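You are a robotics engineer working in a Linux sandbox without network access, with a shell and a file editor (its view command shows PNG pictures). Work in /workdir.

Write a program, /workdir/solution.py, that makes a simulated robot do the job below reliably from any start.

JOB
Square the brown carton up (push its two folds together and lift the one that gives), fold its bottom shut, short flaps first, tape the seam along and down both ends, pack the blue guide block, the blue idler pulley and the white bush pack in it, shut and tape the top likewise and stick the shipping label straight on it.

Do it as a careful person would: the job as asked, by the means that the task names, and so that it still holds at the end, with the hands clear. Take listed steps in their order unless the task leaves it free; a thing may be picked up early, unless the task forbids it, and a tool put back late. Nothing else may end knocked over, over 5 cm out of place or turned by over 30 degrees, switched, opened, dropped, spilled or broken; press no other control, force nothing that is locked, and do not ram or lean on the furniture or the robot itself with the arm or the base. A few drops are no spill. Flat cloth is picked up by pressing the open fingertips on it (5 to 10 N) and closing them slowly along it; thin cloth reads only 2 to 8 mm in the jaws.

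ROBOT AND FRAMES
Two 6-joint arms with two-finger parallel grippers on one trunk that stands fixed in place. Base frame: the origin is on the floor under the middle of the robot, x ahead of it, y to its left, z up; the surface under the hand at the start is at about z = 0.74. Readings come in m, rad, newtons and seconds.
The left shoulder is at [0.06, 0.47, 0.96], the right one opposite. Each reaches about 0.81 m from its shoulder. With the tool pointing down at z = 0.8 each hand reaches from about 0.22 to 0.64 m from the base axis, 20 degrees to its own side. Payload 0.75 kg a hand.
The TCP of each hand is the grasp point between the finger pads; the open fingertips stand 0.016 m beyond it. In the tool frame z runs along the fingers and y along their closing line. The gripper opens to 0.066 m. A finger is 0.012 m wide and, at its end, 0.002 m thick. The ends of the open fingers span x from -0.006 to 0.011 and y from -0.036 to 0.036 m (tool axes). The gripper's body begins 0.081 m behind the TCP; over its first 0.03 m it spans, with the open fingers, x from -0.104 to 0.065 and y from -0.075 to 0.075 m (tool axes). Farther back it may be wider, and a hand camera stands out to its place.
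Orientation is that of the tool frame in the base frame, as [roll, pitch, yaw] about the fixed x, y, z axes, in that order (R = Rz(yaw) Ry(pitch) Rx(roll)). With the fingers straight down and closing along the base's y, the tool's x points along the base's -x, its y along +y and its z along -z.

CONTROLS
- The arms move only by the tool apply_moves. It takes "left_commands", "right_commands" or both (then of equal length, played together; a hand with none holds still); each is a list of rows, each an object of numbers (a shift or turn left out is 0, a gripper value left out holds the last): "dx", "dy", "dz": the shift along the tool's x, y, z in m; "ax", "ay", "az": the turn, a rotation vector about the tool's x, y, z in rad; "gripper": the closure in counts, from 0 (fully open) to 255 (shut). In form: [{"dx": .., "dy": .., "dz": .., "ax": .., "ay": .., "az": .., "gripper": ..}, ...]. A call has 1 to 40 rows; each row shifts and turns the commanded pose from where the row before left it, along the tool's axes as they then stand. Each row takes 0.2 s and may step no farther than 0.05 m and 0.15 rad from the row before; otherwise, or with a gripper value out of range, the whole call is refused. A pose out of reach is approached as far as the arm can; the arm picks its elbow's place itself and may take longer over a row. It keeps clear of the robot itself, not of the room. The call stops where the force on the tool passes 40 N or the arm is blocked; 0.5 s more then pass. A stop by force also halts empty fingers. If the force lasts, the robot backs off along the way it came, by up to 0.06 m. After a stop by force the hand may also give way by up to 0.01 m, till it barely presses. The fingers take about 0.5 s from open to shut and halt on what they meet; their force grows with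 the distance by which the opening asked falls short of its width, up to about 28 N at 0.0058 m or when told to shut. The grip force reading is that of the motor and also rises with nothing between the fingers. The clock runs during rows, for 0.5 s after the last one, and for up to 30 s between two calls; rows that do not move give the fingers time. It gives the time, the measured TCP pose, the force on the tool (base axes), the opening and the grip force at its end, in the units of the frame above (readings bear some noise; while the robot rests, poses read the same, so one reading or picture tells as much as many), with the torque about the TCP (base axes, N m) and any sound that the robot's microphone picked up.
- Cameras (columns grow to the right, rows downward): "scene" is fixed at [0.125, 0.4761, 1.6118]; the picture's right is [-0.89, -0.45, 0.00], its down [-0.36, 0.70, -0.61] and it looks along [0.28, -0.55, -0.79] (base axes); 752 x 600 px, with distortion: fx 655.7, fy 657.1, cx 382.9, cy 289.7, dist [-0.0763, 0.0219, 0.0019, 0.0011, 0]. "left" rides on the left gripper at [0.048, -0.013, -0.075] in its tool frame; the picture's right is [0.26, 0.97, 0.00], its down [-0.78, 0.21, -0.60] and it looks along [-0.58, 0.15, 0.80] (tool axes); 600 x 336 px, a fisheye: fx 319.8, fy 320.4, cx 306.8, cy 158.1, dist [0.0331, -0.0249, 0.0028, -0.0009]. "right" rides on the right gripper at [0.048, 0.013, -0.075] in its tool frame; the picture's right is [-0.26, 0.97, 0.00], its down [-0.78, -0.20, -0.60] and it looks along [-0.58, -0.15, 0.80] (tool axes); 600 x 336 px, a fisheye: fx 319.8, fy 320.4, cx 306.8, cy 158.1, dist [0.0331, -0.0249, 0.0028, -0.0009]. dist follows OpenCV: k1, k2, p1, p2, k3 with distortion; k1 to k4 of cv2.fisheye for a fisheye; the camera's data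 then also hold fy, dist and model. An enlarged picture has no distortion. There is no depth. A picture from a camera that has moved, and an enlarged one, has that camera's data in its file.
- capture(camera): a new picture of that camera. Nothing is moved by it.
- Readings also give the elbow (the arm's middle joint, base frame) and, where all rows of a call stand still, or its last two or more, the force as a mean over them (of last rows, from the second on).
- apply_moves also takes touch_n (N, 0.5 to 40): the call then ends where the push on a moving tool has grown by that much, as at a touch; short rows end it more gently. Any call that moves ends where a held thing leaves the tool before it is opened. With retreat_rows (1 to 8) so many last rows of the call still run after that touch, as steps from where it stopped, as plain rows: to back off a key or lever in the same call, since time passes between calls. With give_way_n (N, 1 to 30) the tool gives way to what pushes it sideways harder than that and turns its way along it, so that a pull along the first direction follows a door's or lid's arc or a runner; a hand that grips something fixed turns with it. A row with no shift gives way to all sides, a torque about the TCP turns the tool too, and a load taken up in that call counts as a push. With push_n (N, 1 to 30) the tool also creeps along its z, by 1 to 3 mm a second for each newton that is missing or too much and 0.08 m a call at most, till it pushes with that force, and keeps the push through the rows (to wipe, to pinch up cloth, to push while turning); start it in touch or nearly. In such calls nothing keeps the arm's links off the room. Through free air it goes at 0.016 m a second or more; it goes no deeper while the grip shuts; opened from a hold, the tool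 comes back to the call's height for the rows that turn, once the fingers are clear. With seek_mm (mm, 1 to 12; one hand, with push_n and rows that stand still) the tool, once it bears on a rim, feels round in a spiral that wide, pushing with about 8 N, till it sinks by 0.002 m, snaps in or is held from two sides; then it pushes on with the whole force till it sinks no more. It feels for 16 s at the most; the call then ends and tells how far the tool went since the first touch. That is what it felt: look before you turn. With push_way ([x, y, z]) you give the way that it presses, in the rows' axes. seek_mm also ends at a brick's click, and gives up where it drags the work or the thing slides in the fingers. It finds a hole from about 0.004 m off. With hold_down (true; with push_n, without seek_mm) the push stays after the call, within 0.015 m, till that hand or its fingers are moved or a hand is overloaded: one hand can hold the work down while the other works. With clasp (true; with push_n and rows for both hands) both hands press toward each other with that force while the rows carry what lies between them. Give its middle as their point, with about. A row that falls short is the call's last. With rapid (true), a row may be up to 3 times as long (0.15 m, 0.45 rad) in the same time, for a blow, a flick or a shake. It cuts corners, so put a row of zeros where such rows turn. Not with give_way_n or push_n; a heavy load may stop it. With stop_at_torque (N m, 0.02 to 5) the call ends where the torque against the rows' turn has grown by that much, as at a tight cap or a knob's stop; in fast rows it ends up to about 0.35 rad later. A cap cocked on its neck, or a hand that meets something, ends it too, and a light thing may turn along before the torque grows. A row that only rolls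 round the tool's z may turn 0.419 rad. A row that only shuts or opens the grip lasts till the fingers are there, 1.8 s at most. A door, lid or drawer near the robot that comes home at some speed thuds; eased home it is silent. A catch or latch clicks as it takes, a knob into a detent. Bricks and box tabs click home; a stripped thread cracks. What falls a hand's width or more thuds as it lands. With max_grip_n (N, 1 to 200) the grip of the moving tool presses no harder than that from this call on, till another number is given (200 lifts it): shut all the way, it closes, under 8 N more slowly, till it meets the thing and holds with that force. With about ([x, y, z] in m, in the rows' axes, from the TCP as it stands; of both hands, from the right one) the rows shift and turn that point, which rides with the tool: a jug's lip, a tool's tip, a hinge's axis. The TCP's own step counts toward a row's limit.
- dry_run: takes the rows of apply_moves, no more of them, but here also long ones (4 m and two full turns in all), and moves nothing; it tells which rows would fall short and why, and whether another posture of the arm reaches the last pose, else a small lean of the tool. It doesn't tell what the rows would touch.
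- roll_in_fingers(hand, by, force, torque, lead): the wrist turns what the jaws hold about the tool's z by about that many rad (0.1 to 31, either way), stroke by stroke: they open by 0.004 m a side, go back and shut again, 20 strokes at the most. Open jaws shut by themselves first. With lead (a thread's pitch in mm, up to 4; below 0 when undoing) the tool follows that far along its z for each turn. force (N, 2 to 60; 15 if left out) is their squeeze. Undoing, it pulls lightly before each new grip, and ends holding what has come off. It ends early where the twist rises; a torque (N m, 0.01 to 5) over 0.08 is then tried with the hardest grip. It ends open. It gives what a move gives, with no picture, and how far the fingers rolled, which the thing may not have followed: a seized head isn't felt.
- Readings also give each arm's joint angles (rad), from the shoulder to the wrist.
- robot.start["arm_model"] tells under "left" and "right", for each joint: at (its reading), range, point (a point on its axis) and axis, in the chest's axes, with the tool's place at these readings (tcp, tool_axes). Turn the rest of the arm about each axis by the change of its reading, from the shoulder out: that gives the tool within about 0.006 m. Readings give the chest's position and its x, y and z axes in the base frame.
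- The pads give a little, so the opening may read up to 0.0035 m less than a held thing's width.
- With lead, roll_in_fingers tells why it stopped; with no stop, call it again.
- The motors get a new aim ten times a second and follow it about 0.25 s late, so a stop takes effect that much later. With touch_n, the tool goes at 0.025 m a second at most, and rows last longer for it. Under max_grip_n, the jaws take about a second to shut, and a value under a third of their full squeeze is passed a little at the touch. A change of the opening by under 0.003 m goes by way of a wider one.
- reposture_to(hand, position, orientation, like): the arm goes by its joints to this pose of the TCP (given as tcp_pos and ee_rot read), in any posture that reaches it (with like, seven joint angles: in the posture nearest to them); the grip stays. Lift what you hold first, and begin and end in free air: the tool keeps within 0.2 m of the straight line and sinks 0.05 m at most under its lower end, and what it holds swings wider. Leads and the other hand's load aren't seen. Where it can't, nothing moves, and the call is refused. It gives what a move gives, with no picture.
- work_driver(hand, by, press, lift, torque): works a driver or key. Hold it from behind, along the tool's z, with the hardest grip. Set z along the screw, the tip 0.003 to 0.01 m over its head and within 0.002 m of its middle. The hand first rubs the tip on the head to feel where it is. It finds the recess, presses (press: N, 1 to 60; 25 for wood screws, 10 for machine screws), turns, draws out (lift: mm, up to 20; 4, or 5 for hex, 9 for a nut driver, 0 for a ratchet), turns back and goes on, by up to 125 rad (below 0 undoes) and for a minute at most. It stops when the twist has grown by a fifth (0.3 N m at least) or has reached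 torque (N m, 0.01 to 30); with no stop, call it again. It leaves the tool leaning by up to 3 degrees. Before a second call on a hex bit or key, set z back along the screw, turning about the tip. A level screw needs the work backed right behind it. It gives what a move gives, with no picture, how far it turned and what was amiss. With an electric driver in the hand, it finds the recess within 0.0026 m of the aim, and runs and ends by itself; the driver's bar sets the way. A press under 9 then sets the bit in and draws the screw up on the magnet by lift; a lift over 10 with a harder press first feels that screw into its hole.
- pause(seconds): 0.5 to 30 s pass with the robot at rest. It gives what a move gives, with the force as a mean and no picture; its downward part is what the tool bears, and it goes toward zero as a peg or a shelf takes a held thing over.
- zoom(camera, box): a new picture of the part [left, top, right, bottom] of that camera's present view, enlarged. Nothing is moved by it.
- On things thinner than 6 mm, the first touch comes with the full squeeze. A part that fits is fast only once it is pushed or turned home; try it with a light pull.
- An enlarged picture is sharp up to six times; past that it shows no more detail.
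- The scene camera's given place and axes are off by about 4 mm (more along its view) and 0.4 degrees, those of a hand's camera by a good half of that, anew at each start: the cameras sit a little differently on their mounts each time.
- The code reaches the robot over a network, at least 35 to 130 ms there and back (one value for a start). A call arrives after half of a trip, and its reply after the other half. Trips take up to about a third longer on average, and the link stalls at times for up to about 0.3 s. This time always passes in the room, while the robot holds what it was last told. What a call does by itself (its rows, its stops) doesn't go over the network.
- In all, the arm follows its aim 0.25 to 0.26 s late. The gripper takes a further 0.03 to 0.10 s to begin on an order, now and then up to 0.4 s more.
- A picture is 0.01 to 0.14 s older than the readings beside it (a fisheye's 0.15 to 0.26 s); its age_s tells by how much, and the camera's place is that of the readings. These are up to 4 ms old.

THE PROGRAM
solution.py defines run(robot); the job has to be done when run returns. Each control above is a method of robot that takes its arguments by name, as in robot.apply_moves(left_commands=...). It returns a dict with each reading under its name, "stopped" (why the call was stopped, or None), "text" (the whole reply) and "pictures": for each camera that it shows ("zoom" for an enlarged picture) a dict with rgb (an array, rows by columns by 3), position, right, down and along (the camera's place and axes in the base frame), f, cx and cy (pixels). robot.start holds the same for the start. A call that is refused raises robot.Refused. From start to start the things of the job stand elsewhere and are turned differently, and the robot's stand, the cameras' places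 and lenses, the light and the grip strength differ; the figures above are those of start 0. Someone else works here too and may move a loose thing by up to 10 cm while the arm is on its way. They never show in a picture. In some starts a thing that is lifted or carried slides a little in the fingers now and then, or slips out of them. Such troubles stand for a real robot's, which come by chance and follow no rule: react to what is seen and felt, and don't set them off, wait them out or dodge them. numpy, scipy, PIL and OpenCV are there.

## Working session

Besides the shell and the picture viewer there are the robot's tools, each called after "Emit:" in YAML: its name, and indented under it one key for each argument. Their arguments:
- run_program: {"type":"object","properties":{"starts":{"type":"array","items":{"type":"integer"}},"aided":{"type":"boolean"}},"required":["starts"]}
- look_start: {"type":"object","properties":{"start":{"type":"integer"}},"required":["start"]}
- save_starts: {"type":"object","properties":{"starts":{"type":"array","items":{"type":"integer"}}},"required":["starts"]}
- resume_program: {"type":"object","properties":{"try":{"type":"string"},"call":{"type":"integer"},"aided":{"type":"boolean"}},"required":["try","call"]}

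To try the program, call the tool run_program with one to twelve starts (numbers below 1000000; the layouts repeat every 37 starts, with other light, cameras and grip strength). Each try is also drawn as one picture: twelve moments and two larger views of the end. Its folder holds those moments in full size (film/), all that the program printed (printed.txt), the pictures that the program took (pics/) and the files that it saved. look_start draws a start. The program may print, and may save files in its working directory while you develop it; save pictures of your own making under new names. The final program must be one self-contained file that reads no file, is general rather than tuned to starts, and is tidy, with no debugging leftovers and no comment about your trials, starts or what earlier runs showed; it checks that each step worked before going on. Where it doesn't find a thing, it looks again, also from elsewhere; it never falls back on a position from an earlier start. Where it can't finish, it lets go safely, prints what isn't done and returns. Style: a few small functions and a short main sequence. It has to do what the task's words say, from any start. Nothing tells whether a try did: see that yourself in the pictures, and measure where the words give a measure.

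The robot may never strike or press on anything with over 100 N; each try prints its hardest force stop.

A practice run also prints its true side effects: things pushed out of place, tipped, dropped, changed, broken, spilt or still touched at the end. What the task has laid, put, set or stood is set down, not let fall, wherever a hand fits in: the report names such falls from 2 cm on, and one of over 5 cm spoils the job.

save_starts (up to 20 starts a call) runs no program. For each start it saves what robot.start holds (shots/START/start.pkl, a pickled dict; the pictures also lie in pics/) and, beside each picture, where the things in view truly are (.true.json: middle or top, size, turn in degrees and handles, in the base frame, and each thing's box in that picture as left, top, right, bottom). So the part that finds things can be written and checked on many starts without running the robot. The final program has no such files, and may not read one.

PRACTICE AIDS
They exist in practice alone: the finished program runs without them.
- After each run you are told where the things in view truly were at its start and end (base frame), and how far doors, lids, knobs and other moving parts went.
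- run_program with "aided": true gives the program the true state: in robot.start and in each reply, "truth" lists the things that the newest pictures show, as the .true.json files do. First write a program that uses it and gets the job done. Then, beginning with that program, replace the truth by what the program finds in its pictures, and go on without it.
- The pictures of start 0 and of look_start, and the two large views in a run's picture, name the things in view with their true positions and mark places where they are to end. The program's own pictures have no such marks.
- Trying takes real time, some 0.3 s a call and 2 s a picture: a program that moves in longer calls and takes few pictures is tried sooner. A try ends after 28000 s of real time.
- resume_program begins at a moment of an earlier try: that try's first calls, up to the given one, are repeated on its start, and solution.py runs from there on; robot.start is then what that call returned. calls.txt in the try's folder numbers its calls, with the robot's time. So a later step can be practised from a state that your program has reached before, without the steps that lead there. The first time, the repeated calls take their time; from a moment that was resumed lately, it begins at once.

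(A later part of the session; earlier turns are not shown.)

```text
truly, at the end (base frame, m): brown carton middle [0.449, -0.109, 0.792], turned -54.0 degrees; shipping label middle [0.591, 0.133, 0.815], turned -130.0 degrees; brown carton right top flap middle [0.425, -0.225, 0.839], turned to 90.8 degrees (shut 90.0, open 0.0); brown carton back top flap middle [0.345, -0.188, 0.843], turned to 90.2 degrees (shut 90.0, open 0.0); brown carton right wall middle [0.451, -0.26, 0.792], turned to 88.8 degrees (shut 90.0, open 0.0); brown carton back wall middle [0.31, -0.213, 0.792], turned to 91.2 degrees (shut 90.0, open 0.0); brown carton front top flap middle [0.414, -0.134, 0.843], turned to 90.3 degrees (shut 90.0, open 0.0); brown carton left top flap middle [0.334, -0.097, 0.838], turned to 92.0 degrees (shut 90.0, open 0.0)
truly, parts that move: brown carton left bottom flap turns from 90 (shut) to 0 (open) degrees: 0 at the start, 0 to 151.4 on the way, 89.8 at the end; brown carton front bottom flap turns from 90 (shut) to 0 (open) degrees: 0 at the start, 0 to 90.4 on the way, 90 at the end; brown carton left wall turns from 90 (shut) to 0 (open) degrees: 2 at the start, 2 to 135 on the way, 88.8 at the end; brown carton left top flap turns from 90 (shut) to 0 (open) degrees: 0 at the start, 0 to 150.8 on the way, 92 at the end; brown carton back bottom flap turns from 90 (shut) to 0 (open) degrees: 0 at the start, 0 to 90.5 on the way, 90 at the end; brown carton front top flap turns from 90 (shut) to 0 (open) degrees: 0 at the start, -0.4 to 90.4 on the way, 90.3 at the end; brown carton back wall turns from 90 (shut) to 0 (open) degrees: 178 at the start, 45 to 178 on the way, 91.2 at the end; brown carton back top flap turns from 90 (shut) to 0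 (open) degrees: 0 at the start, -1.7 to 90.3 on the way, 90.2 at the end
Could not tape the top: the right hand cannot work at [ 0.72  -0.694  0.832].
Could not tape the top: the right hand cannot work at [ 0.72  -0.694  0.832].
Not done: tape the top, stick the label on, put the tape gun back.

start 182: the program ran to its end; ended at 1243 s after 511 calls; force stops 0; side effects: none; picture: runs/138_start182/film.png
truly, at the start (base frame, m): blue guide block middle [0.323, 0.011, 0.754], turned -167.0 degrees; brown carton inside top [0.425, -0.165, 0.828], turned -90.0 degrees; blue idler pulley middle [0.343, 0.168, 0.753], turned 130.0 degrees; white bush pack middle [0.469, 0.218, 0.755], turned -168.0 degrees; shipping label middle [0.585, 0.07, 0.815], turned -90.0 degrees; brown carton back bottom flap middle [0.376, -0.335, 0.752], turned to 0.0 degrees (shut 90.0, open 0.0); brown carton back wall middle [0.47, -0.335, 0.752], turned to 178.0 degrees (shut 90.0, open 0.0); brown carton right bottom flap middle [0.38, -0.37, 0.745], turned to -0.0 degrees (shut 90.0, open 0.0); brown carton front bottom flap middle [0.376, -0.165, 0.742], turned to 0.0 degrees (shut 90.0, open 0.0); brown carton right wall middle [0.47, -0.37, 0.745], turned to 2.0 degrees (shut 90.0, open 0.0); brown carton left bottom flap middle [0.38, -0.13, 0.749], turned to 0.0 degrees (shut 90.0, open 0.0); brown carton left wall middle [0.47, -0.13, 0.749], turned to 2.0 degrees (shut 90.0, open 0.0); brown carton back top flap middle [0.564, -0.335, 0.752], turned to 0.0 degrees (shut 90.0, open 0.0); brown carton right top flap middle [0.56, -0.37, 0.745], turned to -0.0 degrees (shut 90.0, open 0.0); brown carton front top flap middle [0.564, -0.165, 0.742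], turned to 0.0 degrees (shut 90.0, open 0.0); brown carton left top flap middle [0.56, -0.13, 0.749], turned to 0.0 degrees (shut 90.0, open 0.0)
truly, at the end (base frame, m): brown carton middle [0.472, -0.104, 0.792], turned -53.0 degrees; shipping label middle [0.443, -0.131, 0.845], turned -142.0 degrees; brown carton right top flap middle [0.45, -0.222, 0.835], turned to 95.7 degrees (shut 90.0, open 0.0); brown carton back top flap middle [0.371, -0.186, 0.843], turned to 90.2 degrees (shut 90.0, open 0.0); red tape gun middle [0.486, -0.587, 0.769], turned 9.0 degrees; brown carton back wall middle [0.336, -0.212, 0.792], turned to 91.8 degrees (shut 90.0, open 0.0); brown carton right wall middle [0.477, -0.255, 0.792], turned to 88.2 degrees (shut 90.0, open 0.0); brown carton front top flap middle [0.437, -0.13, 0.843], turned to 90.3 degrees (shut 90.0, open 0.0); brown carton left top flap middle [0.358, -0.094, 0.838], turned to 91.8 degrees (shut 90.0, open 0.0)
truly, parts that move: brown carton back bottom flap turns from 90 (shut) to 0 (open) degrees: 0 at the start, 0 to 90.5 on the way, 90 at the end; brown carton back wall turns from 90 (shut) to 0 (open) degrees: 178 at the start, 45 to 178 on the way, 91.8 at the end; brown carton right bottom flap turns from 90 (shut) to 0 (open) degrees: -0 at the start, -0 to 155.4 on the way, 89.7 at the end; brown carton front bottom flap turns from 90 (shut) to 0 (open) degrees: 0 at the start, 0 to 90.4 on the way, 90 at the end; brown carton right wall turns from 90 (shut) to 0 (open) degrees: 2 at the start, 2 to 135 on the way, 88.2 at the end; brown carton left bottom flap turns from 90 (shut) to 0 (open) degrees: 0 at the start, 0 to 151.1 on the way, 89.8 at the end; brown carton left wall turns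 from 90 (shut) to 0 (open) degrees: 2 at the start, 2 to 135 on the way, 88.2 at the end; brown carton back top flap turns from 90 (shut) to 0 (open) degrees: 0 at the start, -1.4 to 90.5 on the way, 90.2 at the end

start 183: the program ran to its end; ended at 1418 s after 589 calls; force stops 0; side effects: none; picture: runs/138_start183/film.png
truly, at the start (base frame, m): brown carton middle [0.471, -0.071, 0.742], turned -84.0 degrees; blue guide block middle [0.477, 0.097, 0.754], turned 92.0 degrees; brown carton inside top [0.427, -0.076, 0.829], turned -84.0 degrees; blue idler pulley middle [0.345, 0.13, 0.753], turned -32.0 degrees; white bush pack middle [0.459, 0.184, 0.755], turned 50.0 degrees; shipping label middle [0.576, 0.24, 0.815], turned -79.0 degrees; brown carton front bottom flap middle [0.378, -0.081, 0.742], turned to 0.0 degrees (shut 90.0, open 0.0); brown carton left bottom flap middle [0.378, -0.046, 0.749], turned to 0.0 degrees (shut 90.0, open 0.0); brown carton left wall middle [0.467, -0.036, 0.749], turned to 2.0 degrees (shut 90.0, open 0.0); brown carton back bottom flap middle [0.397, -0.25, 0.752], turned to 0.0 degrees (shut 90.0, open 0.0); brown carton back wall middle [0.49, -0.24, 0.752], turned to 178.0 degrees (shut 90.0, open 0.0); brown carton left top flap middle [0.557, -0.026, 0.749], turned to 0.0 degrees (shut 90.0, open 0.0); brown carton front top flap middle [0.564, -0.061, 0.742], turned to 0.0 degrees (shut 90.0, open 0.0); brown carton back top flap middle [0.583, -0.229, 0.752], turned to 0.0 degrees (shut 90.0, open 0.0); red tape gun middle [0.477, -0.434, 0.769], turned 19.0 degrees; label feeder middle [0.602, 0.245, 0.777], turned -79.0 degrees
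truly, at the end (base frame, m): brown carton middle [0.452, -0.108, 0.792], turned -53.0 degrees; shipping label middle [0.421, -0.139, 0.845], turned -144.0 degrees; red tape gun middle [0.477, -0.433, 0.769], turned 19.0 degrees; brown carton right top flap middle [0.431, -0.226, 0.837], turned to 93.5 degrees (shut 90.0, open 0.0); brown carton back top flap middle [0.352, -0.191, 0.843], turned to 90.1 degrees (shut 90.0, open 0.0); brown carton back wall middle [0.317, -0.218, 0.792], turned to 92.2 degrees (shut 90.0, open 0.0); brown carton right wall middle [0.458, -0.26, 0.792], turned to 87.8 degrees (shut 90.0, open 0.0); brown carton front top flap middle [0.417, -0.134, 0.843], turned to 90.3 degrees (shut 90.0, open 0.0); brown carton left top flap middle [0.338, -0.099, 0.838], turned to 91.7 degrees (shut 90.0, open 0.0)
truly, parts that move: brown carton front bottom flap turns from 90 (shut) to 0 (open) degrees: 0 at the start, 0 to 90.4 on the way, 90 at the end; brown carton left bottom flap turns from 90 (shut) to 0 (open) degrees: 0 at the start, 0 to 151.1 on the way, 89.8 at the end; brown carton left wall turns from 90 (shut) to 0 (open) degrees: 2 at the start, 2 to 135 on the way, 87.8 at the end; brown carton back bottom flap turns from 90 (shut) to 0 (open) degrees: 0 at the start, 0 to 90.5 on the way, 90 at the end; brown carton back wall turns from 90 (shut) to 0 (open) degrees: 178 at the start, 45 to 178 on the way, 92.2 at the end; brown carton left top flap turns from 90 (shut) to 0 (open) degrees: 0 at the start, 0 to 150.3 on the way, 91.7 at the end; brown carton front top flap turns from 90 (shut) to 0 (open) degrees: 0 at the start, -0.2 to 90.4 on the way, 90.3 at the end; brown carton back top flap turns from 90 (shut) to 0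 (open) degrees: 0 at the start, -0.8 to 90.4 on the way, 90.1 at the end

start 184: the program ran to its end; ended at 1351 s after 543 calls; force stops 0; side effects: none; picture: runs/138_start184/film.png
truly, at the start (base frame, m): brown carton middle [0.385, -0.167, 0.742], turned -79.0 degrees; blue guide block middle [0.477, 0.075, 0.754], turned 43.0 degrees; brown carton inside top [0.342, -0.176, 0.828], turned -79.0 degrees; blue idler pulley middle [0.326, 0.017, 0.753], turned -51.0 degrees; white bush pack middle [0.464, 0.192, 0.755], turned 165.0 degrees; shipping label middle [0.631, 0.084, 0.815], turned -114.0 degrees; brown carton back wall middle [0.418, -0.334, 0.752], turned to 178.0 degrees (shut 90.0, open 0.0); brown carton back top flap middle [0.51, -0.316, 0.752], turned to 0.0 degrees (shut 90.0, open 0.0); brown carton right wall middle [0.424, -0.369, 0.745], turned to 2.0 degrees (shut 90.0, open 0.0); brown carton right top flap middle [0.513, -0.352, 0.745], turned to -0.0 degrees (shut 90.0, open 0.0); brown carton back bottom flap middle [0.325, -0.352, 0.752], turned to 0.0 degrees (shut 90.0, open 0.0); brown carton front top flap middle [0.478, -0.15, 0.742], turned to 0.0 degrees (shut 90.0, open 0.0); brown carton left wall middle [0.379, -0.133, 0.749], turned to 2.0 degrees (shut 90.0, open 0.0); brown carton right bottom flap middle [0.336, -0.386, 0.745], turned to -0.0 degrees (shut 90.0, open 0.0); brown carton left top flap middle [0.467, -0.116, 0.749], turned to 0.0 degrees (shut 90.0, open 0.0); brown carton front bottom flap middle [0.293, -0.185, 0.742], turned to 0.0 degrees (shut 90.0, open 0.0)
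truly, at the end (base frame, m): brown carton middle [0.466, -0.111, 0.792], turned -53.0 degrees; shipping label middle [0.431, -0.141, 0.845], turned -143.0 degrees; brown carton right top flap middle [0.444, -0.229, 0.836], turned to 94.5 degrees (shut 90.0, open 0.0); brown carton back top flap middle [0.365, -0.194, 0.843], turned to 90.1 degrees (shut 90.0, open 0.0); brown carton back wall middle [0.33, -0.219, 0.792], turned to 92.3 degrees (shut 90.0, open 0.0); brown carton right wall middle [0.471, -0.263, 0.792], turned to 87.7 degrees (shut 90.0, open 0.0); brown carton front top flap middle [0.431, -0.136, 0.843], turned to 90.3 degrees (shut 90.0, open 0.0); red tape gun middle [0.594, -0.587, 0.769], turned 15.0 degrees; brown carton left top flap middle [0.352, -0.101, 0.838], turned to 91.5 degrees (shut 90.0, open 0.0)
truly, parts that move: brown carton back wall turns from 90 (shut) to 0 (open) degrees: 178 at the start, 45 to 178 on the way, 92.3 at the end; brown carton back top flap turns from 90 (shut) to 0 (open) degrees: 0 at the start, -0.4 to 90.4 on the way, 90.1 at the end; brown carton right wall turns from 90 (shut) to 0 (open) degrees: 2 at the start, 2 to 135 on the way, 87.7 at the end; brown carton right top flap turns from 90 (shut) to 0 (open) degrees: -0 at the start, -0.7 to 155 on the way, 94.5 at the end; brown carton back bottom flap turns from 90 (shut) to 0 (open) degrees: 0 at the start, 0 to 90.4 on the way, 90 at the end; brown carton front top flap turns from 90 (shut) to 0 (open) degrees: 0 at the start, 0 to 90.3 on the way, 90.3 at the end; brown carton left wall turns from 90 (shut) to 0 (open) degrees: 2 at the start, 2 to 135 on the way, 87.7 at the end; brown carton right bottom flap turns from 90 (shut) to 0 (open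) degrees: -0 at the start, -0 to 155.1 on the way, 89.7 at the end

start 185: the program ran to its end; ended at 1312 s after 517 calls; force stops 0; side effects: none; picture: runs/138_start185/film.png
truly, at the start (base frame, m): brown carton middle [0.42, -0.065, 0.742], turned -90.0 degrees; blue guide block middle [0.428, 0.128, 0.754], turned 54.0 degrees; brown carton inside top [0.375, -0.065, 0.828], turned -90.0 degrees; blue idler pulley middle [0.288, 0.258, 0.753], turned -99.0 degrees; white bush pack middle [0.464, 0.295, 0.755], turned 99.0 degrees; shipping label middle [0.535, 0.17, 0.815], turned -90.0 degrees; brown carton front bottom flap middle [0.326, -0.065, 0.742], turned to 0.0 degrees (shut 90.0, open 0.0); brown carton left bottom flap middle [0.33, -0.03, 0.749], turned to 0.0 degrees (shut 90.0, open 0.0); brown carton left wall middle [0.42, -0.03, 0.749], turned to 2.0 degrees (shut 90.0, open 0.0); brown carton back bottom flap middle [0.326, -0.235, 0.752], turned to 0.0 degrees (shut 90.0, open 0.0); brown carton back wall middle [0.42, -0.235, 0.752], turned to 178.0 degrees (shut 90.0, open 0.0); brown carton right bottom flap middle [0.33, -0.27, 0.745], turned to -0.0 degrees (shut 90.0, open 0.0); brown carton left top flap middle [0.51, -0.03, 0.749], turned to 0.0 degrees (shut 90.0, open 0.0); brown carton front top flap middle [0.514, -0.065, 0.742], turned to 0.0 degrees (shut 90.0, open 0.0); brown carton right wall middle [0.42, -0.27, 0.745], turned to 2.0 degrees (shut 90.0, open 0.0); brown carton back top flap middle [0.514, -0.235, 0.752], turned to 0.0 degrees (shut 90.0, open 0.0)
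truly, at the end (base frame, m): brown carton middle [0.464, -0.101, 0.792], turned -52.0 degrees; shipping label middle [0.427, -0.13, 0.845], turned -142.0 degrees; red tape gun middle [0.438, -0.485, 0.769], turned 9.0 degrees; brown carton right top flap middle [0.444, -0.218, 0.839], turned to 90.0 degrees (shut 90.0, open 0.0); brown carton back top flap middle [0.363, -0.184, 0.843], turned to 90.0 degrees (shut 90.0, open 0.0); brown carton right wall middle [0.472, -0.252, 0.792], turned to 88.8 degrees (shut 90.0, open 0.0); brown carton back wall middle [0.329, -0.211, 0.792], turned to 91.2 degrees (shut 90.0, open 0.0); brown carton front top flap middle [0.43, -0.128, 0.843], turned to 90.3 degrees (shut 90.0, open 0.0); brown carton left top flap middle [0.349, -0.093, 0.839], turned to 90.8 degrees (shut 90.0, open 0.0)
truly, parts that move: brown carton front bottom flap turns from 90 (shut) to 0 (open) degrees: 0 at the start, 0 to 90.3 on the way, 90 at the end; brown carton left bottom flap turns from 90 (shut) to 0 (open) degrees: 0 at the start, 0 to 149.9 on the way, 89.8 at the end; brown carton left wall turns from 90 (shut) to 0 (open) degrees: 2 at the start, 2 to 135 on the way, 88.8 at the end; brown carton back bottom flap turns from 90 (shut) to 0 (open) degrees: 0 at the start, 0 to 90.4 on the way, 90 at the end; brown carton back wall turns from 90 (shut) to 0 (open) degrees: 178 at the start, 45 to 178 on the way, 91.2 at the end; brown carton right bottom flap turns from 90 (shut) to 0 (open) degrees: -0 at the start, -0 to 153.2 on the way, 89.7 at the end; brown carton left top flap turns from 90 (shut) to 0 (open) degrees: 0 at the start, 0 to 149.1 on the way, 90.8 at the end; brown carton front top flap turns from 90 (shut) to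 0 (open) degrees: 0 at the start, -0.1 to 90.3 on the way, 90.3 at the end

start 186: the program ran to its end; ended at 1299 s after 526 calls; force stops 0; side effects: none; picture: runs/138_start186/film.png
truly, at the start (base frame, m): brown carton middle [0.45, -0.155, 0.742], turned -90.0 degrees; blue guide block middle [0.378, 0.03, 0.754], turned -68.0 degrees; brown carton inside top [0.406, -0.155, 0.828], turned -90.0 degrees; blue idler pulley middle [0.316, 0.17, 0.753], turned -32.0 degrees; white bush pack middle [0.354, 0.281, 0.755], turned -55.0 degrees; shipping label middle [0.543, 0.147, 0.815], turned -96.0 degrees; brown carton left bottom flap middle [0.36, -0.12, 0.749], turned to 0.0 degrees (shut 90.0, open 0.0); brown carton front bottom flap middle [0.356, -0.156, 0.742], turned to 0.0 degrees (shut 90.0, open 0.0); brown carton left wall middle [0.45, -0.12, 0.749], turned to 2.0 degrees (shut 90.0, open 0.0); brown carton back bottom flap middle [0.357, -0.325, 0.752], turned to 0.0 degrees (shut 90.0, open 0.0); brown carton left top flap middle [0.54, -0.119, 0.749], turned to 0.0 degrees (shut 90.0, open 0.0); brown carton back wall middle [0.451, -0.325, 0.752], turned to 178.0 degrees (shut 90.0, open 0.0); brown carton front top flap middle [0.544, -0.155, 0.742], turned to 0.0 degrees (shut 90.0, open 0.0); brown carton back top flap middle [0.545, -0.324, 0.752], turned to 0.0 degrees (shut 90.0, open 0.0); label feeder middle [0.569, 0.145, 0.777], turned -96.0 degrees; red tape gun middle [0.495, -0.507, 0.769], turned 3.0 degrees
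truly, at the end (base frame, m): brown carton middle [0.464, -0.109, 0.792], turned -53.0 degrees; shipping label middle [0.431, -0.139, 0.845], turned -142.0 degrees; brown carton right top flap middle [0.442, -0.226, 0.839], turned to 90.0 degrees (shut 90.0, open 0.0); red tape gun middle [0.495, -0.507, 0.769], turned 3.0 degrees; brown carton back top flap middle [0.362, -0.191, 0.843], turned to 90.1 degrees (shut 90.0, open 0.0); brown carton right wall middle [0.469, -0.26, 0.792], turned to 88.8 degrees (shut 90.0, open 0.0); brown carton back wall middle [0.327, -0.217, 0.792], turned to 91.2 degrees (shut 90.0, open 0.0); brown carton front top flap middle [0.429, -0.135, 0.843], turned to 90.3 degrees (shut 90.0, open 0.0); brown carton left top flap middle [0.348, -0.1, 0.838], turned to 91.6 degrees (shut 90.0, open 0.0)
truly, parts that move: brown carton left bottom flap turns from 90 (shut) to 0 (open) degrees: 0 at the start, 0 to 149.9 on the way, 89.8 at the end; brown carton front bottom flap turns from 90 (shut) to 0 (open) degrees: 0 at the start, 0 to 90.3 on the way, 90 at the end; brown carton left wall turns from 90 (shut) to 0 (open) degrees: 2 at the start, 2 to 135 on the way, 88.8 at the end; brown carton back bottom flap turns from 90 (shut) to 0 (open) degrees: 0 at the start, 0 to 90.4 on the way, 90 at the end; brown carton left top flap turns from 90 (shut) to 0 (open) degrees: 0 at the start, 0 to 150.5 on the way, 91.6 at the end; brown carton back wall turns from 90 (shut) to 0 (open) degrees: 178 at the start, 45 to 178 on the way, 91.2 at the end; brown carton front top flap turns from 90 (shut) to 0 (open) degrees: 0 at the start, -0.7 to 90.4 on the way, 90.3 at the end; brown carton back top flap turns from 90 (shut) to 0 (open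) degrees: 0 at the start, -2.8 to 90.3 on the way, 90.1 at the end

start 187: the program ran to its end; ended at 1369 s after 551 calls; force stops 0; side effects: none; picture: runs/138_start187/film.png
truly, at the start (base frame, m): brown carton middle [0.467, -0.154, 0.742], turned -82.0 degrees; blue guide block middle [0.414, 0.124, 0.754], turned -44.0 degrees; brown carton inside top [0.423, -0.161, 0.828], turned -82.0 degrees; blue idler pulley middle [0.547, 0.26, 0.753], turned 0.0 degrees; white bush pack middle [0.551, 0.092, 0.755], turned 87.0 degrees; shipping label middle [0.646, 0.09, 0.815], turned -75.0 degrees; brown carton left bottom flap middle [0.373, -0.133, 0.749], turned to 0.0 degrees (shut 90.0, open 0.0); brown carton front bottom flap middle [0.374, -0.168, 0.742], turned to 0.0 degrees (shut 90.0, open 0.0); brown carton left wall middle [0.462, -0.12, 0.749], turned to 2.0 degrees (shut 90.0, open 0.0); brown carton back bottom flap middle [0.399, -0.336, 0.752], turned to 0.0 degrees (shut 90.0, open 0.0); brown carton left top flap middle [0.551, -0.107, 0.749], turned to 0.0 degrees (shut 90.0, open 0.0); brown carton back wall middle [0.492, -0.322, 0.752], turned to 178.0 degrees (shut 90.0, open 0.0); brown carton front top flap middle [0.56, -0.141, 0.742], turned to 0.0 degrees (shut 90.0, open 0.0); brown carton back top flap middle [0.585, -0.309, 0.752], turned to 0.0 degrees (shut 90.0, open 0.0); label feeder middle [0.671, 0.097, 0.777], turned -75.0 degrees
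truly, at the end (base frame, m): brown carton middle [0.465, -0.109, 0.792], turned -51.0 degrees; shipping label middle [0.431, -0.139, 0.845], turned -143.0 degrees; brown carton right top flap middle [0.446, -0.227, 0.839], turned to 90.1 degrees (shut 90.0, open 0.0); brown carton back top flap middle [0.365, -0.193, 0.843], turned to 90.1 degrees (shut 90.0, open 0.0); brown carton back wall middle [0.331, -0.22, 0.792], turned to 91.2 degrees (shut 90.0, open 0.0); brown carton right wall middle [0.474, -0.26, 0.792], turned to 88.8 degrees (shut 90.0, open 0.0); brown carton front top flap middle [0.431, -0.136, 0.843], turned to 90.3 degrees (shut 90.0, open 0.0); brown carton left top flap middle [0.349, -0.103, 0.838], turned to 91.9 degrees (shut 90.0, open 0.0); red tape gun middle [0.631, -0.541, 0.769], turned 5.0 degrees
truly, parts that move: brown carton left bottom flap turns from 90 (shut) to 0 (open) degrees: 0 at the start, 0 to 150 on the way, 89.7 at the end; brown carton front bottom flap turns from 90 (shut) to 0 (open) degrees: 0 at the start, 0 to 90.3 on the way, 90 at the end; brown carton left wall turns from 90 (shut) to 0 (open) degrees: 2 at the start, 2 to 135 on the way, 88.8 at the end; brown carton back bottom flap turns from 90 (shut) to 0 (open) degrees: 0 at the start, 0 to 90.4 on the way, 90 at the end; brown carton left top flap turns from 90 (shut) to 0 (open) degrees: 0 at the start, 0 to 150.8 on the way, 91.9 at the end; brown carton back wall turns from 90 (shut) to 0 (open) degrees: 178 at the start, 45 to 178 on the way, 91.2 at the end; brown carton front top flap turns from 90 (shut) to 0 (open) degrees: 0 at the start, -0.3 to 90.4 on the way, 90.3 at the end; brown carton back top flap turns from 90 (shut) to 0 (open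) degrees: 0 at the start, -1 to 90.3 on the way, 90.1 at the end

start 188: the program ran to its end; ended at 1248 s after 506 calls; force stops 0; side effects: none; picture: runs/138_start188/film.png
truly, at the start (base frame, m): brown carton middle [0.49, -0.172, 0.742], turned -75.0 degrees; blue guide block middle [0.449, 0.083, 0.754], turned -141.0 degrees; brown carton inside top [0.447, -0.184, 0.828], turned -75.0 degrees; blue idler pulley middle [0.318, 0.234, 0.753], turned 58.0 degrees; white bush pack middle [0.319, 0.038, 0.755], turned -160.0 degrees; shipping label middle [0.576, 0.068, 0.815], turned -78.0 degrees; brown carton left bottom flap middle [0.394, -0.161, 0.749], turned to 0.0 degrees (shut 90.0, open 0.0); brown carton front bottom flap middle [0.399, -0.196, 0.742], turned to 0.0 degrees (shut 90.0, open 0.0); brown carton back bottom flap middle [0.442, -0.36, 0.752], turned to 0.0 degrees (shut 90.0, open 0.0); brown carton left wall middle [0.481, -0.138, 0.749], turned to 2.0 degrees (shut 90.0, open 0.0); label feeder middle [0.601, 0.074, 0.777], turned -78.0 degrees; brown carton right bottom flap middle [0.455, -0.393, 0.745], turned to -0.0 degrees (shut 90.0, open 0.0); brown carton back wall middle [0.533, -0.336, 0.752], turned to 178.0 degrees (shut 90.0, open 0.0); brown carton right wall middle [0.542, -0.371, 0.745], turned to 2.0 degrees (shut 90.0, open 0.0); brown carton left top flap middle [0.568, -0.115, 0.749], turned to 0.0 degrees (shut 90.0, open 0.0); brown carton front top flap middle [0.581, -0.148, 0.742], turned to 0.0 degrees (shut 90.0, open 0.0)
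truly, at the end (base frame, m): brown carton middle [0.473, -0.111, 0.792], turned -52.0 degrees; shipping label middle [0.439, -0.14, 0.845], turned -143.0 degrees; brown carton right top flap middle [0.452, -0.228, 0.839], turned to 90.0 degrees (shut 90.0, open 0.0); brown carton back top flap middle [0.371, -0.193, 0.843], turned to 90.0 degrees (shut 90.0, open 0.0); brown carton back wall middle [0.337, -0.219, 0.792], turned to 91.2 degrees (shut 90.0, open 0.0); brown carton right wall middle [0.479, -0.261, 0.792], turned to 88.8 degrees (shut 90.0, open 0.0); red tape gun middle [0.493, -0.619, 0.769], turned -2.0 degrees; brown carton front top flap middle [0.439, -0.137, 0.843], turned to 90.3 degrees (shut 90.0, open 0.0); brown carton left top flap middle [0.358, -0.102, 0.838], turned to 91.2 degrees (shut 90.0, open 0.0)
truly, parts that move: brown carton left bottom flap turns from 90 (shut) to 0 (open) degrees: 0 at the start, 0 to 150.1 on the way, 89.7 at the end; brown carton front bottom flap turns from 90 (shut) to 0 (open) degrees: 0 at the start, 0 to 90.3 on the way, 90 at the end; brown carton back bottom flap turns from 90 (shut) to 0 (open) degrees: 0 at the start, 0 to 90.5 on the way, 90 at the end; brown carton left wall turns from 90 (shut) to 0 (open) degrees: 2 at the start, 2 to 135 on the way, 88.8 at the end; brown carton right bottom flap turns from 90 (shut) to 0 (open) degrees: -0 at the start, -0 to 156.5 on the way, 89.7 at the end; brown carton back wall turns from 90 (shut) to 0 (open) degrees: 178 at the start, 45 to 178 on the way, 91.2 at the end; brown carton right wall turns from 90 (shut) to 0 (open) degrees: 2 at the start, 2 to 135 on the way, 88.8 at the end; brown carton left top flap turns from 90 (shut) to 0 (open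) degrees: 0 at the start, 0 to 149.7 on the way, 91.2 at the end

start 189: the program ran to its end; ended at 1301 s after 521 calls; force stops 0; side effects: none; picture: runs/138_start189/film.png
truly, at the start (base frame, m): brown carton middle [0.36, -0.084, 0.742], turned -58.0 degrees; blue guide block middle [0.453, 0.202, 0.754], turned -91.0 degrees; brown carton inside top [0.322, -0.108, 0.828], turned -58.0 degrees; blue idler pulley middle [0.298, 0.298, 0.753], turned 28.0 degrees; white bush pack middle [0.432, 0.282, 0.755], turned 14.0 degrees; shipping label middle [0.589, 0.118, 0.815], turned -125.0 degrees; brown carton left wall middle [0.341, -0.054, 0.749], turned to 2.0 degrees (shut 90.0, open 0.0); brown carton left bottom flap middle [0.265, -0.101, 0.749], turned to 0.0 degrees (shut 90.0, open 0.0); brown carton front bottom flap middle [0.28, -0.133, 0.742], turned to 0.0 degrees (shut 90.0, open 0.0); brown carton left top flap middle [0.418, -0.007, 0.749], turned to 0.0 degrees (shut 90.0, open 0.0); brown carton front top flap middle [0.44, -0.035, 0.742], turned to 0.0 degrees (shut 90.0, open 0.0); brown carton back wall middle [0.449, -0.229, 0.752], turned to 178.0 degrees (shut 90.0, open 0.0); brown carton back bottom flap middle [0.369, -0.278, 0.752], turned to 0.0 degrees (shut 90.0, open 0.0); brown carton back top flap middle [0.529, -0.179, 0.752], turned to 0.0 degrees (shut 90.0, open 0.0); brown carton right wall middle [0.468, -0.259, 0.745], turned to 2.0 degrees (shut 90.0, open 0.0); brown carton right bottom flap middle [0.391, -0.306, 0.745], turned to -0.0 degrees (shut 90.0, open 0.0)
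truly, at the end (base frame, m): brown carton middle [0.456, -0.105, 0.792], turned -49.0 degrees; shipping label middle [0.424, -0.143, 0.845], turned -139.0 degrees; brown carton right top flap middle [0.442, -0.223, 0.837], turned to 92.4 degrees (shut 90.0, open 0.0); brown carton back top flap middle [0.359, -0.193, 0.843], turned to 90.1 degrees (shut 90.0, open 0.0); brown carton back wall middle [0.326, -0.221, 0.792], turned to 90.9 degrees (shut 90.0, open 0.0); brown carton right wall middle [0.471, -0.255, 0.792], turned to 89.1 degrees (shut 90.0, open 0.0); red tape gun middle [0.551, -0.472, 0.769], turned 7.0 degrees; brown carton front top flap middle [0.423, -0.134, 0.843], turned to 90.3 degrees (shut 90.0, open 0.0); brown carton left top flap middle [0.34, -0.103, 0.839], turned to 90.0 degrees (shut 90.0, open 0.0)
truly, parts that move: brown carton left wall turns from 90 (shut) to 0 (open) degrees: 2 at the start, 2 to 135 on the way, 89.1 at the end; brown carton left bottom flap turns from 90 (shut) to 0 (open) degrees: 0 at the start, 0 to 149.7 on the way, 89.8 at the end; brown carton front bottom flap turns from 90 (shut) to 0 (open) degrees: 0 at the start, 0 to 90.3 on the way, 90 at the end; brown carton left top flap turns from 90 (shut) to 0 (open) degrees: 0 at the start, 0 to 135.3 on the way, 90 at the end; brown carton front top flap turns from 90 (shut) to 0 (open) degrees: 0 at the start, 0 to 90.4 on the way, 90.3 at the end; brown carton back wall turns from 90 (shut) to 0 (open) degrees: 178 at the start, 45 to 178 on the way, 90.9 at the end; brown carton back bottom flap turns from 90 (shut) to 0 (open) degrees: 0 at the start, 0 to 90.4 on the way, 90 at the end; brown carton back top flap turns from 90 (shut) to 0 (open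) degrees: 0 at the start, -2 to 90.4 on the way, 90.1 at the end
```

View /workdir/runs/138_start181/film.png

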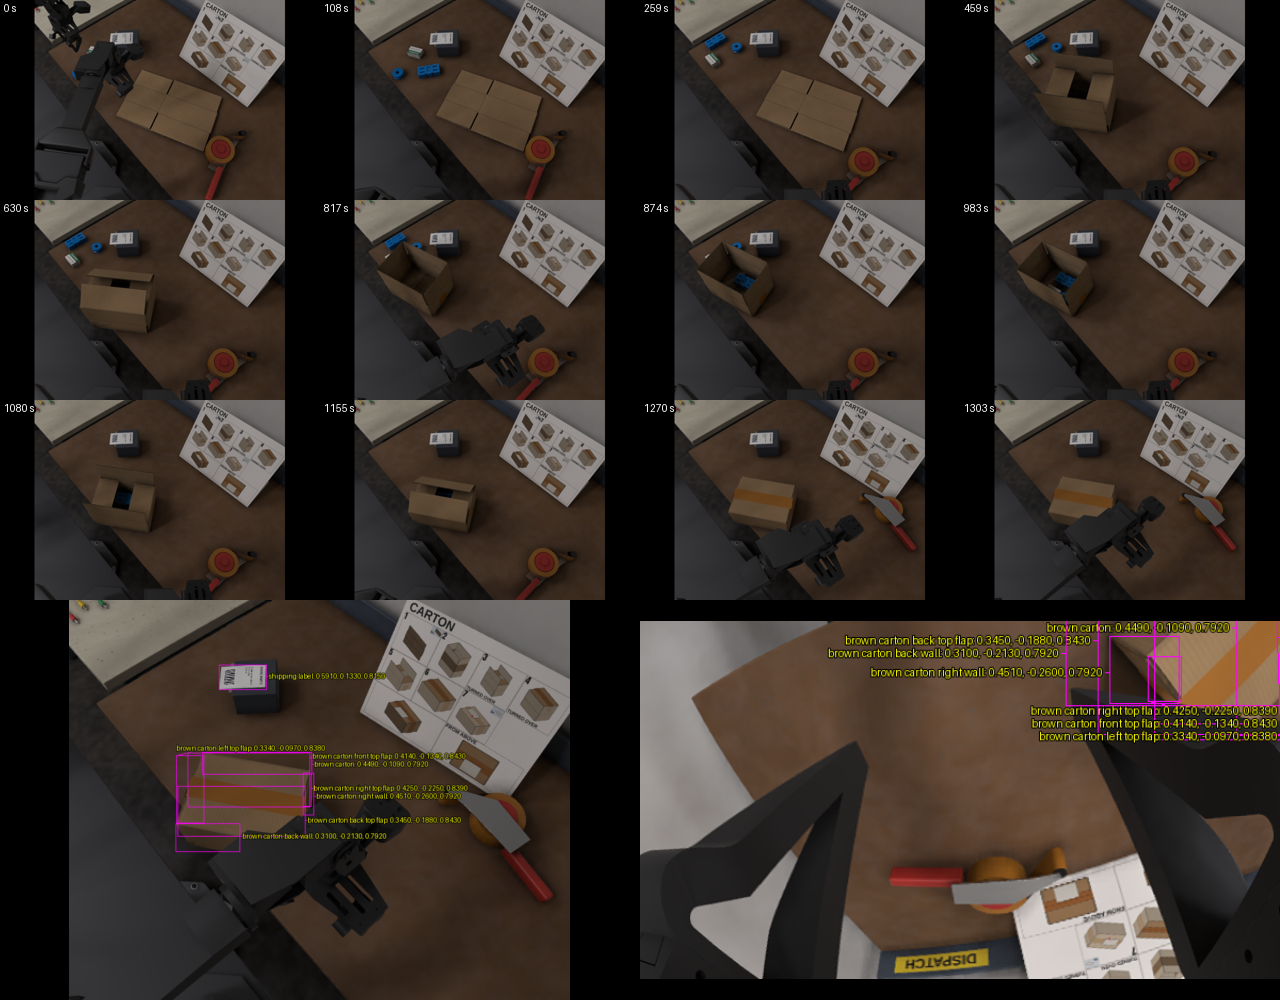

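```bash
cd /workdir && cat src/e_gun.py && cat runs/138_start181/printed.txt && ls runs/138_start181/pics | grep png | tr '\n' ' '
```

```text
# ------------------------------------------------------------------ the tape gun

GUN_GRIP = Pose(vec(-0.07, -0.027, 0.005), pointing(0, 47, 180))
GUN_HOLD = Pose(vec(-0.063, -0.027, 0.007), pointing(0, 42, 180))
GUN_MASS_CENTRE, GUN_WEIGHT = vec(0.0, -0.015, 0.029), 4.4
GUN_PARK, GUN_SPOT = Place(0.52, -0.61, 0), Place(0.54, -0.49, 0)


def gun_pose(grip, roller, axes, force=ZERO, speed=SLOW):
    """The hand's pose that puts the gun's roller at a point, bears the gun and presses the roller with a force."""
    to_tip, weight = axes @ (grip.tip - ROLLER), GUN_WEIGHT * Z
    twist = np.cross(force, to_tip) + np.cross(axes @ (GUN_MASS_CENTRE - grip.tip), weight)
    return Pose(roller + to_tip, axes @ grip.axes, SHUT, force + weight, twist, speed)


def gun_over(place, grip, height, speed=SLOW):
    return gun_pose(grip, place.to_world(ROLLER) + height * Z, place.axes, speed=speed)


def has_gun(arm):
    return 0.012 < arm.gap < 0.03


def gun_grasp(arm, place):
    """The grasp on the handle, swung a little if the wrist's limits ask for it; None if it is out of reach."""
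    grasp = gripping(place, GUN_GRIP).but(gap=0.05)
    swung = [grasp.but(axes=turn(Z, swing) @ grasp.axes) for swing in (0, 3, -3, 6, -6, 9, -9, 12, -12)]
    return next((pose for pose in swung if arm.reaches(pose, pose.but(0.12 * Z))), None)


def find_gun(bench):
    """How and where the gun lies, seen from close by if possible."""
    def close_by(shapes, reach, swing):
        place = bench.places[GUN.name]
        return identify(bench.look_closely(bench.right, place.at(-0.05), 0.34), shapes, (place, reach, swing))

    sighting = close_by([GUN._replace(proof=0.65)], 0.04, 20)
    if not sighting:
        sighting = bench.find(SHAPES[GUN.name], 0.7, 180)
        sighting = close_by(SHAPES[GUN.name], 0.09, 180) or sighting
    bench.places[GUN.name] = sighting[1]
    return sighting


def gripped(grasp, lift):
    """Waypoints that come down on the gun, grip it and lift it a little."""
    shut = grasp.but(gap=SHUT)
    return [grasp.backed(0.06, gap=OPEN), grasp.but(gap=OPEN), shut, shut, shut, shut.but(lift * Z)]


def laying_over(arm, shape, place):
    """Ways to take a gun on its edge by the roll and to lay it over onto its plate."""
    side = np.sign(shape.roll)
    for lean, yaw, most in itertools.product((0, 20, -20, 40, -40), (0, 180), (0, 30)):
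        grip = Pose(vec(0, -0.004 * side, 0.054), pointing(yaw, 90 + lean)).backed(0.024)
        over = turn(X, -42 * side)
        down = gripping(GUN_SPOT.shifted(0, -0.06 * side), Pose(over @ grip.tip + 0.019 * Z, over @ grip.axes))
        yield within_reach(arm, gripped(gripping(place, grip), 0.05), most=most), [down.but(0.06 * Z), down]


def hanging(arm, shape, place):
    """Ways to hang an upturned gun by the end of its handle and to lay it down again, nose first."""
    for lean, yaw, turned in itertools.product((0, 20, -20, 40, -40), (0, 180), (15, -25)):
        grasp = gripping(place, Pose(vec(-0.165, 0.027, 0.012), pointing(0, 90 + lean, yaw)))
        arc = [Pose(vec(0.1, -0.027, 0.012) - turn(Y, angle) @ X * (0.275 - 0.015 * sin(angle)),
                    pointing(0, 80 - 25 * sin(angle), yaw + shape.roll)) for angle in range(75, -1, -15)]
        swing = [arc[0].but(vec(-0.1, 0, 0.06), axes=turn(Y, 45) @ arc[0].axes), arc[0].but(0.06 * Z)]
        yield gripped(grasp, 0.08), [gripping(GUN_SPOT._replace(yaw=turned), pose) for pose in swing + arc]


def swinging(arm, shape, place):
    """Ways to take a gun that lies flat by its handle and to slide it round on the table."""
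    for share, along, yaw in itertools.product((1, 0.6), (-0.09, -0.13), (0, 180)):
        grip = Pose(vec(along, -0.027, 0.008), pointing(yaw, 90))
        way = [gripping(place.towards(GUN_SPOT, part), grip) for part in np.linspace(0, share, 7)]
        yield [gripped(way[0], 0.008) + [pose.but(0.008 * Z) for pose in way] + way[-1:]]


def dragging(arm, shape, place):
    """Ways to draw a gun nearer with the fingertips pressed on its roll."""
    start = Pose(place.at(z=shape.size[2] + 0.003), arm.radial(place.at(), 90), 0.03, -12 * Z)
    for share in 1.2, 0.6:
        end = start.but(share * (GUN_SPOT.at() - place.at()))
        yield [within_reach(arm, [start.slack(0.06 * Z), start.slack(0.01 * Z), start, end], most=44)]


def fetch_gun(bench, shape, place):
    """Bring a gun that lies awkwardly to where it can be gripped for use."""
    def merit(ways):
        room = clearance(ways[0][1].to_world(hand_points(OPEN)), obstacles(bench, GUN))
        return all(arm.reaches(*way) for way in ways), min(room, 0.005)

    arm, method = bench.right, {0: swinging, 90: laying_over, 180: hanging}[abs(shape.roll)]
    ways = max([*method(arm, shape, place), *dragging(arm, shape, place)], key=merit)
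    first, *others = ([pose.but(speed=SLOW) for pose in way] for way in ways)
    bench.travel({arm: [overhead(arm, first[0], 0.08), *first]}, bench.headroom)
    bench.move({arm: first[:1]})
    bench.settle(arm)
    bench.move({arm: first[1:]})
    if others and arm.gap > 0.012:
        bench.perform({arm: others[0]}, others[0][0].tip[2])
    elif others:
        bench.move({arm: first[1:2]})
    away = arm.aim.backed(0.06, gap=OPEN)
    bench.move({arm: [arm.aim.slack(gap=OPEN)] * 2 + [away, overhead(arm, away, 0.08)]})
    bench.places[GUN.name] = GUN_SPOT


def take_gun(bench):
    arm = bench.right
    for _ in range(9):
        shape, place = find_gun(bench)
        grasp = gun_grasp(arm, place)
        if shape.roll or not grasp or abs(place.yaw) > 50 or clearance(grasp.to_world(HAND_BODY), obstacles(bench, GUN)) < 0.01:
            fetch_gun(bench, shape, place)
            continue
        bench.perform({arm: [grasp.but(0.12 * Z), grasp.but(0.05 * Z), grasp.but(speed=SLOW)]}, bench.headroom)
        bench.move({arm: [grasp.but(gap=SHUT)] * 4 + [gun_over(place, GUN_GRIP, 0.06).but(axes=grasp.axes)]})
        if has_gun(arm):
            return
        bench.move({arm: [grasp.but(0.12 * Z)]})
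    raise Failed("the tape gun cannot be picked up")


def lay_gun(bench, place):
    arm, down = bench.right, gun_grasp(bench.right, place) or gripping(place, GUN_GRIP).but(gap=0.05)
    above = gun_over(place, GUN_GRIP, 0.12).but(axes=down.axes)
    bench.travel({arm: [above, down]}, above.tip[2])
    if has_gun(arm):
        lowered = down.but(gap=SHUT, speed=CREEP)
        if not bench.move({arm: [above.but(-0.09 * Z), lowered]}) and has_gun(arm):
            bench.move({arm: [lowered.but(0.008 * Z)]})
        bench.move({arm: [arm.aim.slack(gap=0.05)] * 2 + [down.but(0.06 * Z, speed=SLOW), down.but(0.12 * Z)]})
    bench.places[GUN.name] = place


def put_gun(bench, goal):
    """See to it that the gun lies at the goal."""
    for _ in range(6):
        if has_gun(bench.right):
            lay_gun(bench, goal)
        shape, place = find_gun(bench)
        if not shape.roll and place.is_near(goal, 0.025, 18):
            return
        take_gun(bench)
    raise Failed("the tape gun cannot be put in its place")


def make_room(bench):
    clear_goods(bench)
    if bench.places[GUN.name].to_world(GUN.corners)[:, 1].max() > GUN_PARK.y + 0.07:
        put_gun(bench, GUN_PARK)
Could not tape the top: the right hand cannot work at [ 0.72  -0.694  0.832].
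Could not tape the top: the right hand cannot work at [ 0.72  -0.694  0.832].
Not done: tape the top, stick the label on, put the tape gun back.
000_left.png 000_right.png 000_scene.png 004_scene.png 006_scene.png 008_scene.png 012_left.png 016_left.png 019_left.png 023_left.png 027_left.png 031_left.png 037_right.png 041_right.png 044_right.png 048_right.png 052_right.png 056_right.png 061_scene.png 063_scene.png 067_scene.png 070_left.png 074_scene.png 076_scene.png 078_scene.png 080_scene.png 084_right.png 087_scene.png 090_left.png 103_scene.png 105_scene.png 107_scene.png 109_scene.png 112_left.png 125_scene.png 127_scene.png 129_scene.png 131_scene.png 134_left.png 147_scene.png 149_scene.png 151_scene.png 154_right.png 157_right.png 168_right.png 171_scene.png 173_scene.png 181_scene.png 183_scene.png 192_scene.png 194_scene.png 213_scene.png 216_left.png 229_scene.png 231_scene.png 234_right.png 244_scene.png 246_scene.png 255_scene.png 257_scene.png 265_scene.png 267_scene.png 270_right.png 287_right.png 290_scene.png 293_right.png 296_right.png 304_right.png 313_right.png 317_scene.png 320_left.png 324_right.png 335_left.png 359_right.png 363_scene.png 366_left.png 370_right.png 374_scene.png 388_scene.png 391_left.png 395_scene.png 397_scene.png 400_left.png 403_scene.png 406_left.png 418_scene.png 420_scene.png 423_left.png 426_scene.png 429_left.png 433_left.png 445_scene.png 447_scene.png 450_left.png 453_scene.png 456_left.png 460_left.png 473_scene.png 475_scene.png 478_left.png 487_scene.png 489_scene.png 492_right.png 503_scene.png 505_scene.png 517_scene.png 519_scene.png 531_scene.png 533_scene.png 536_right.png 545_left.png 567_right.png 570_scene.png 573_right.png 576_right.png 579_scene.png 582_right.png 586_scene.png 589_right.png 592_scene.png 595_right.png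 
```

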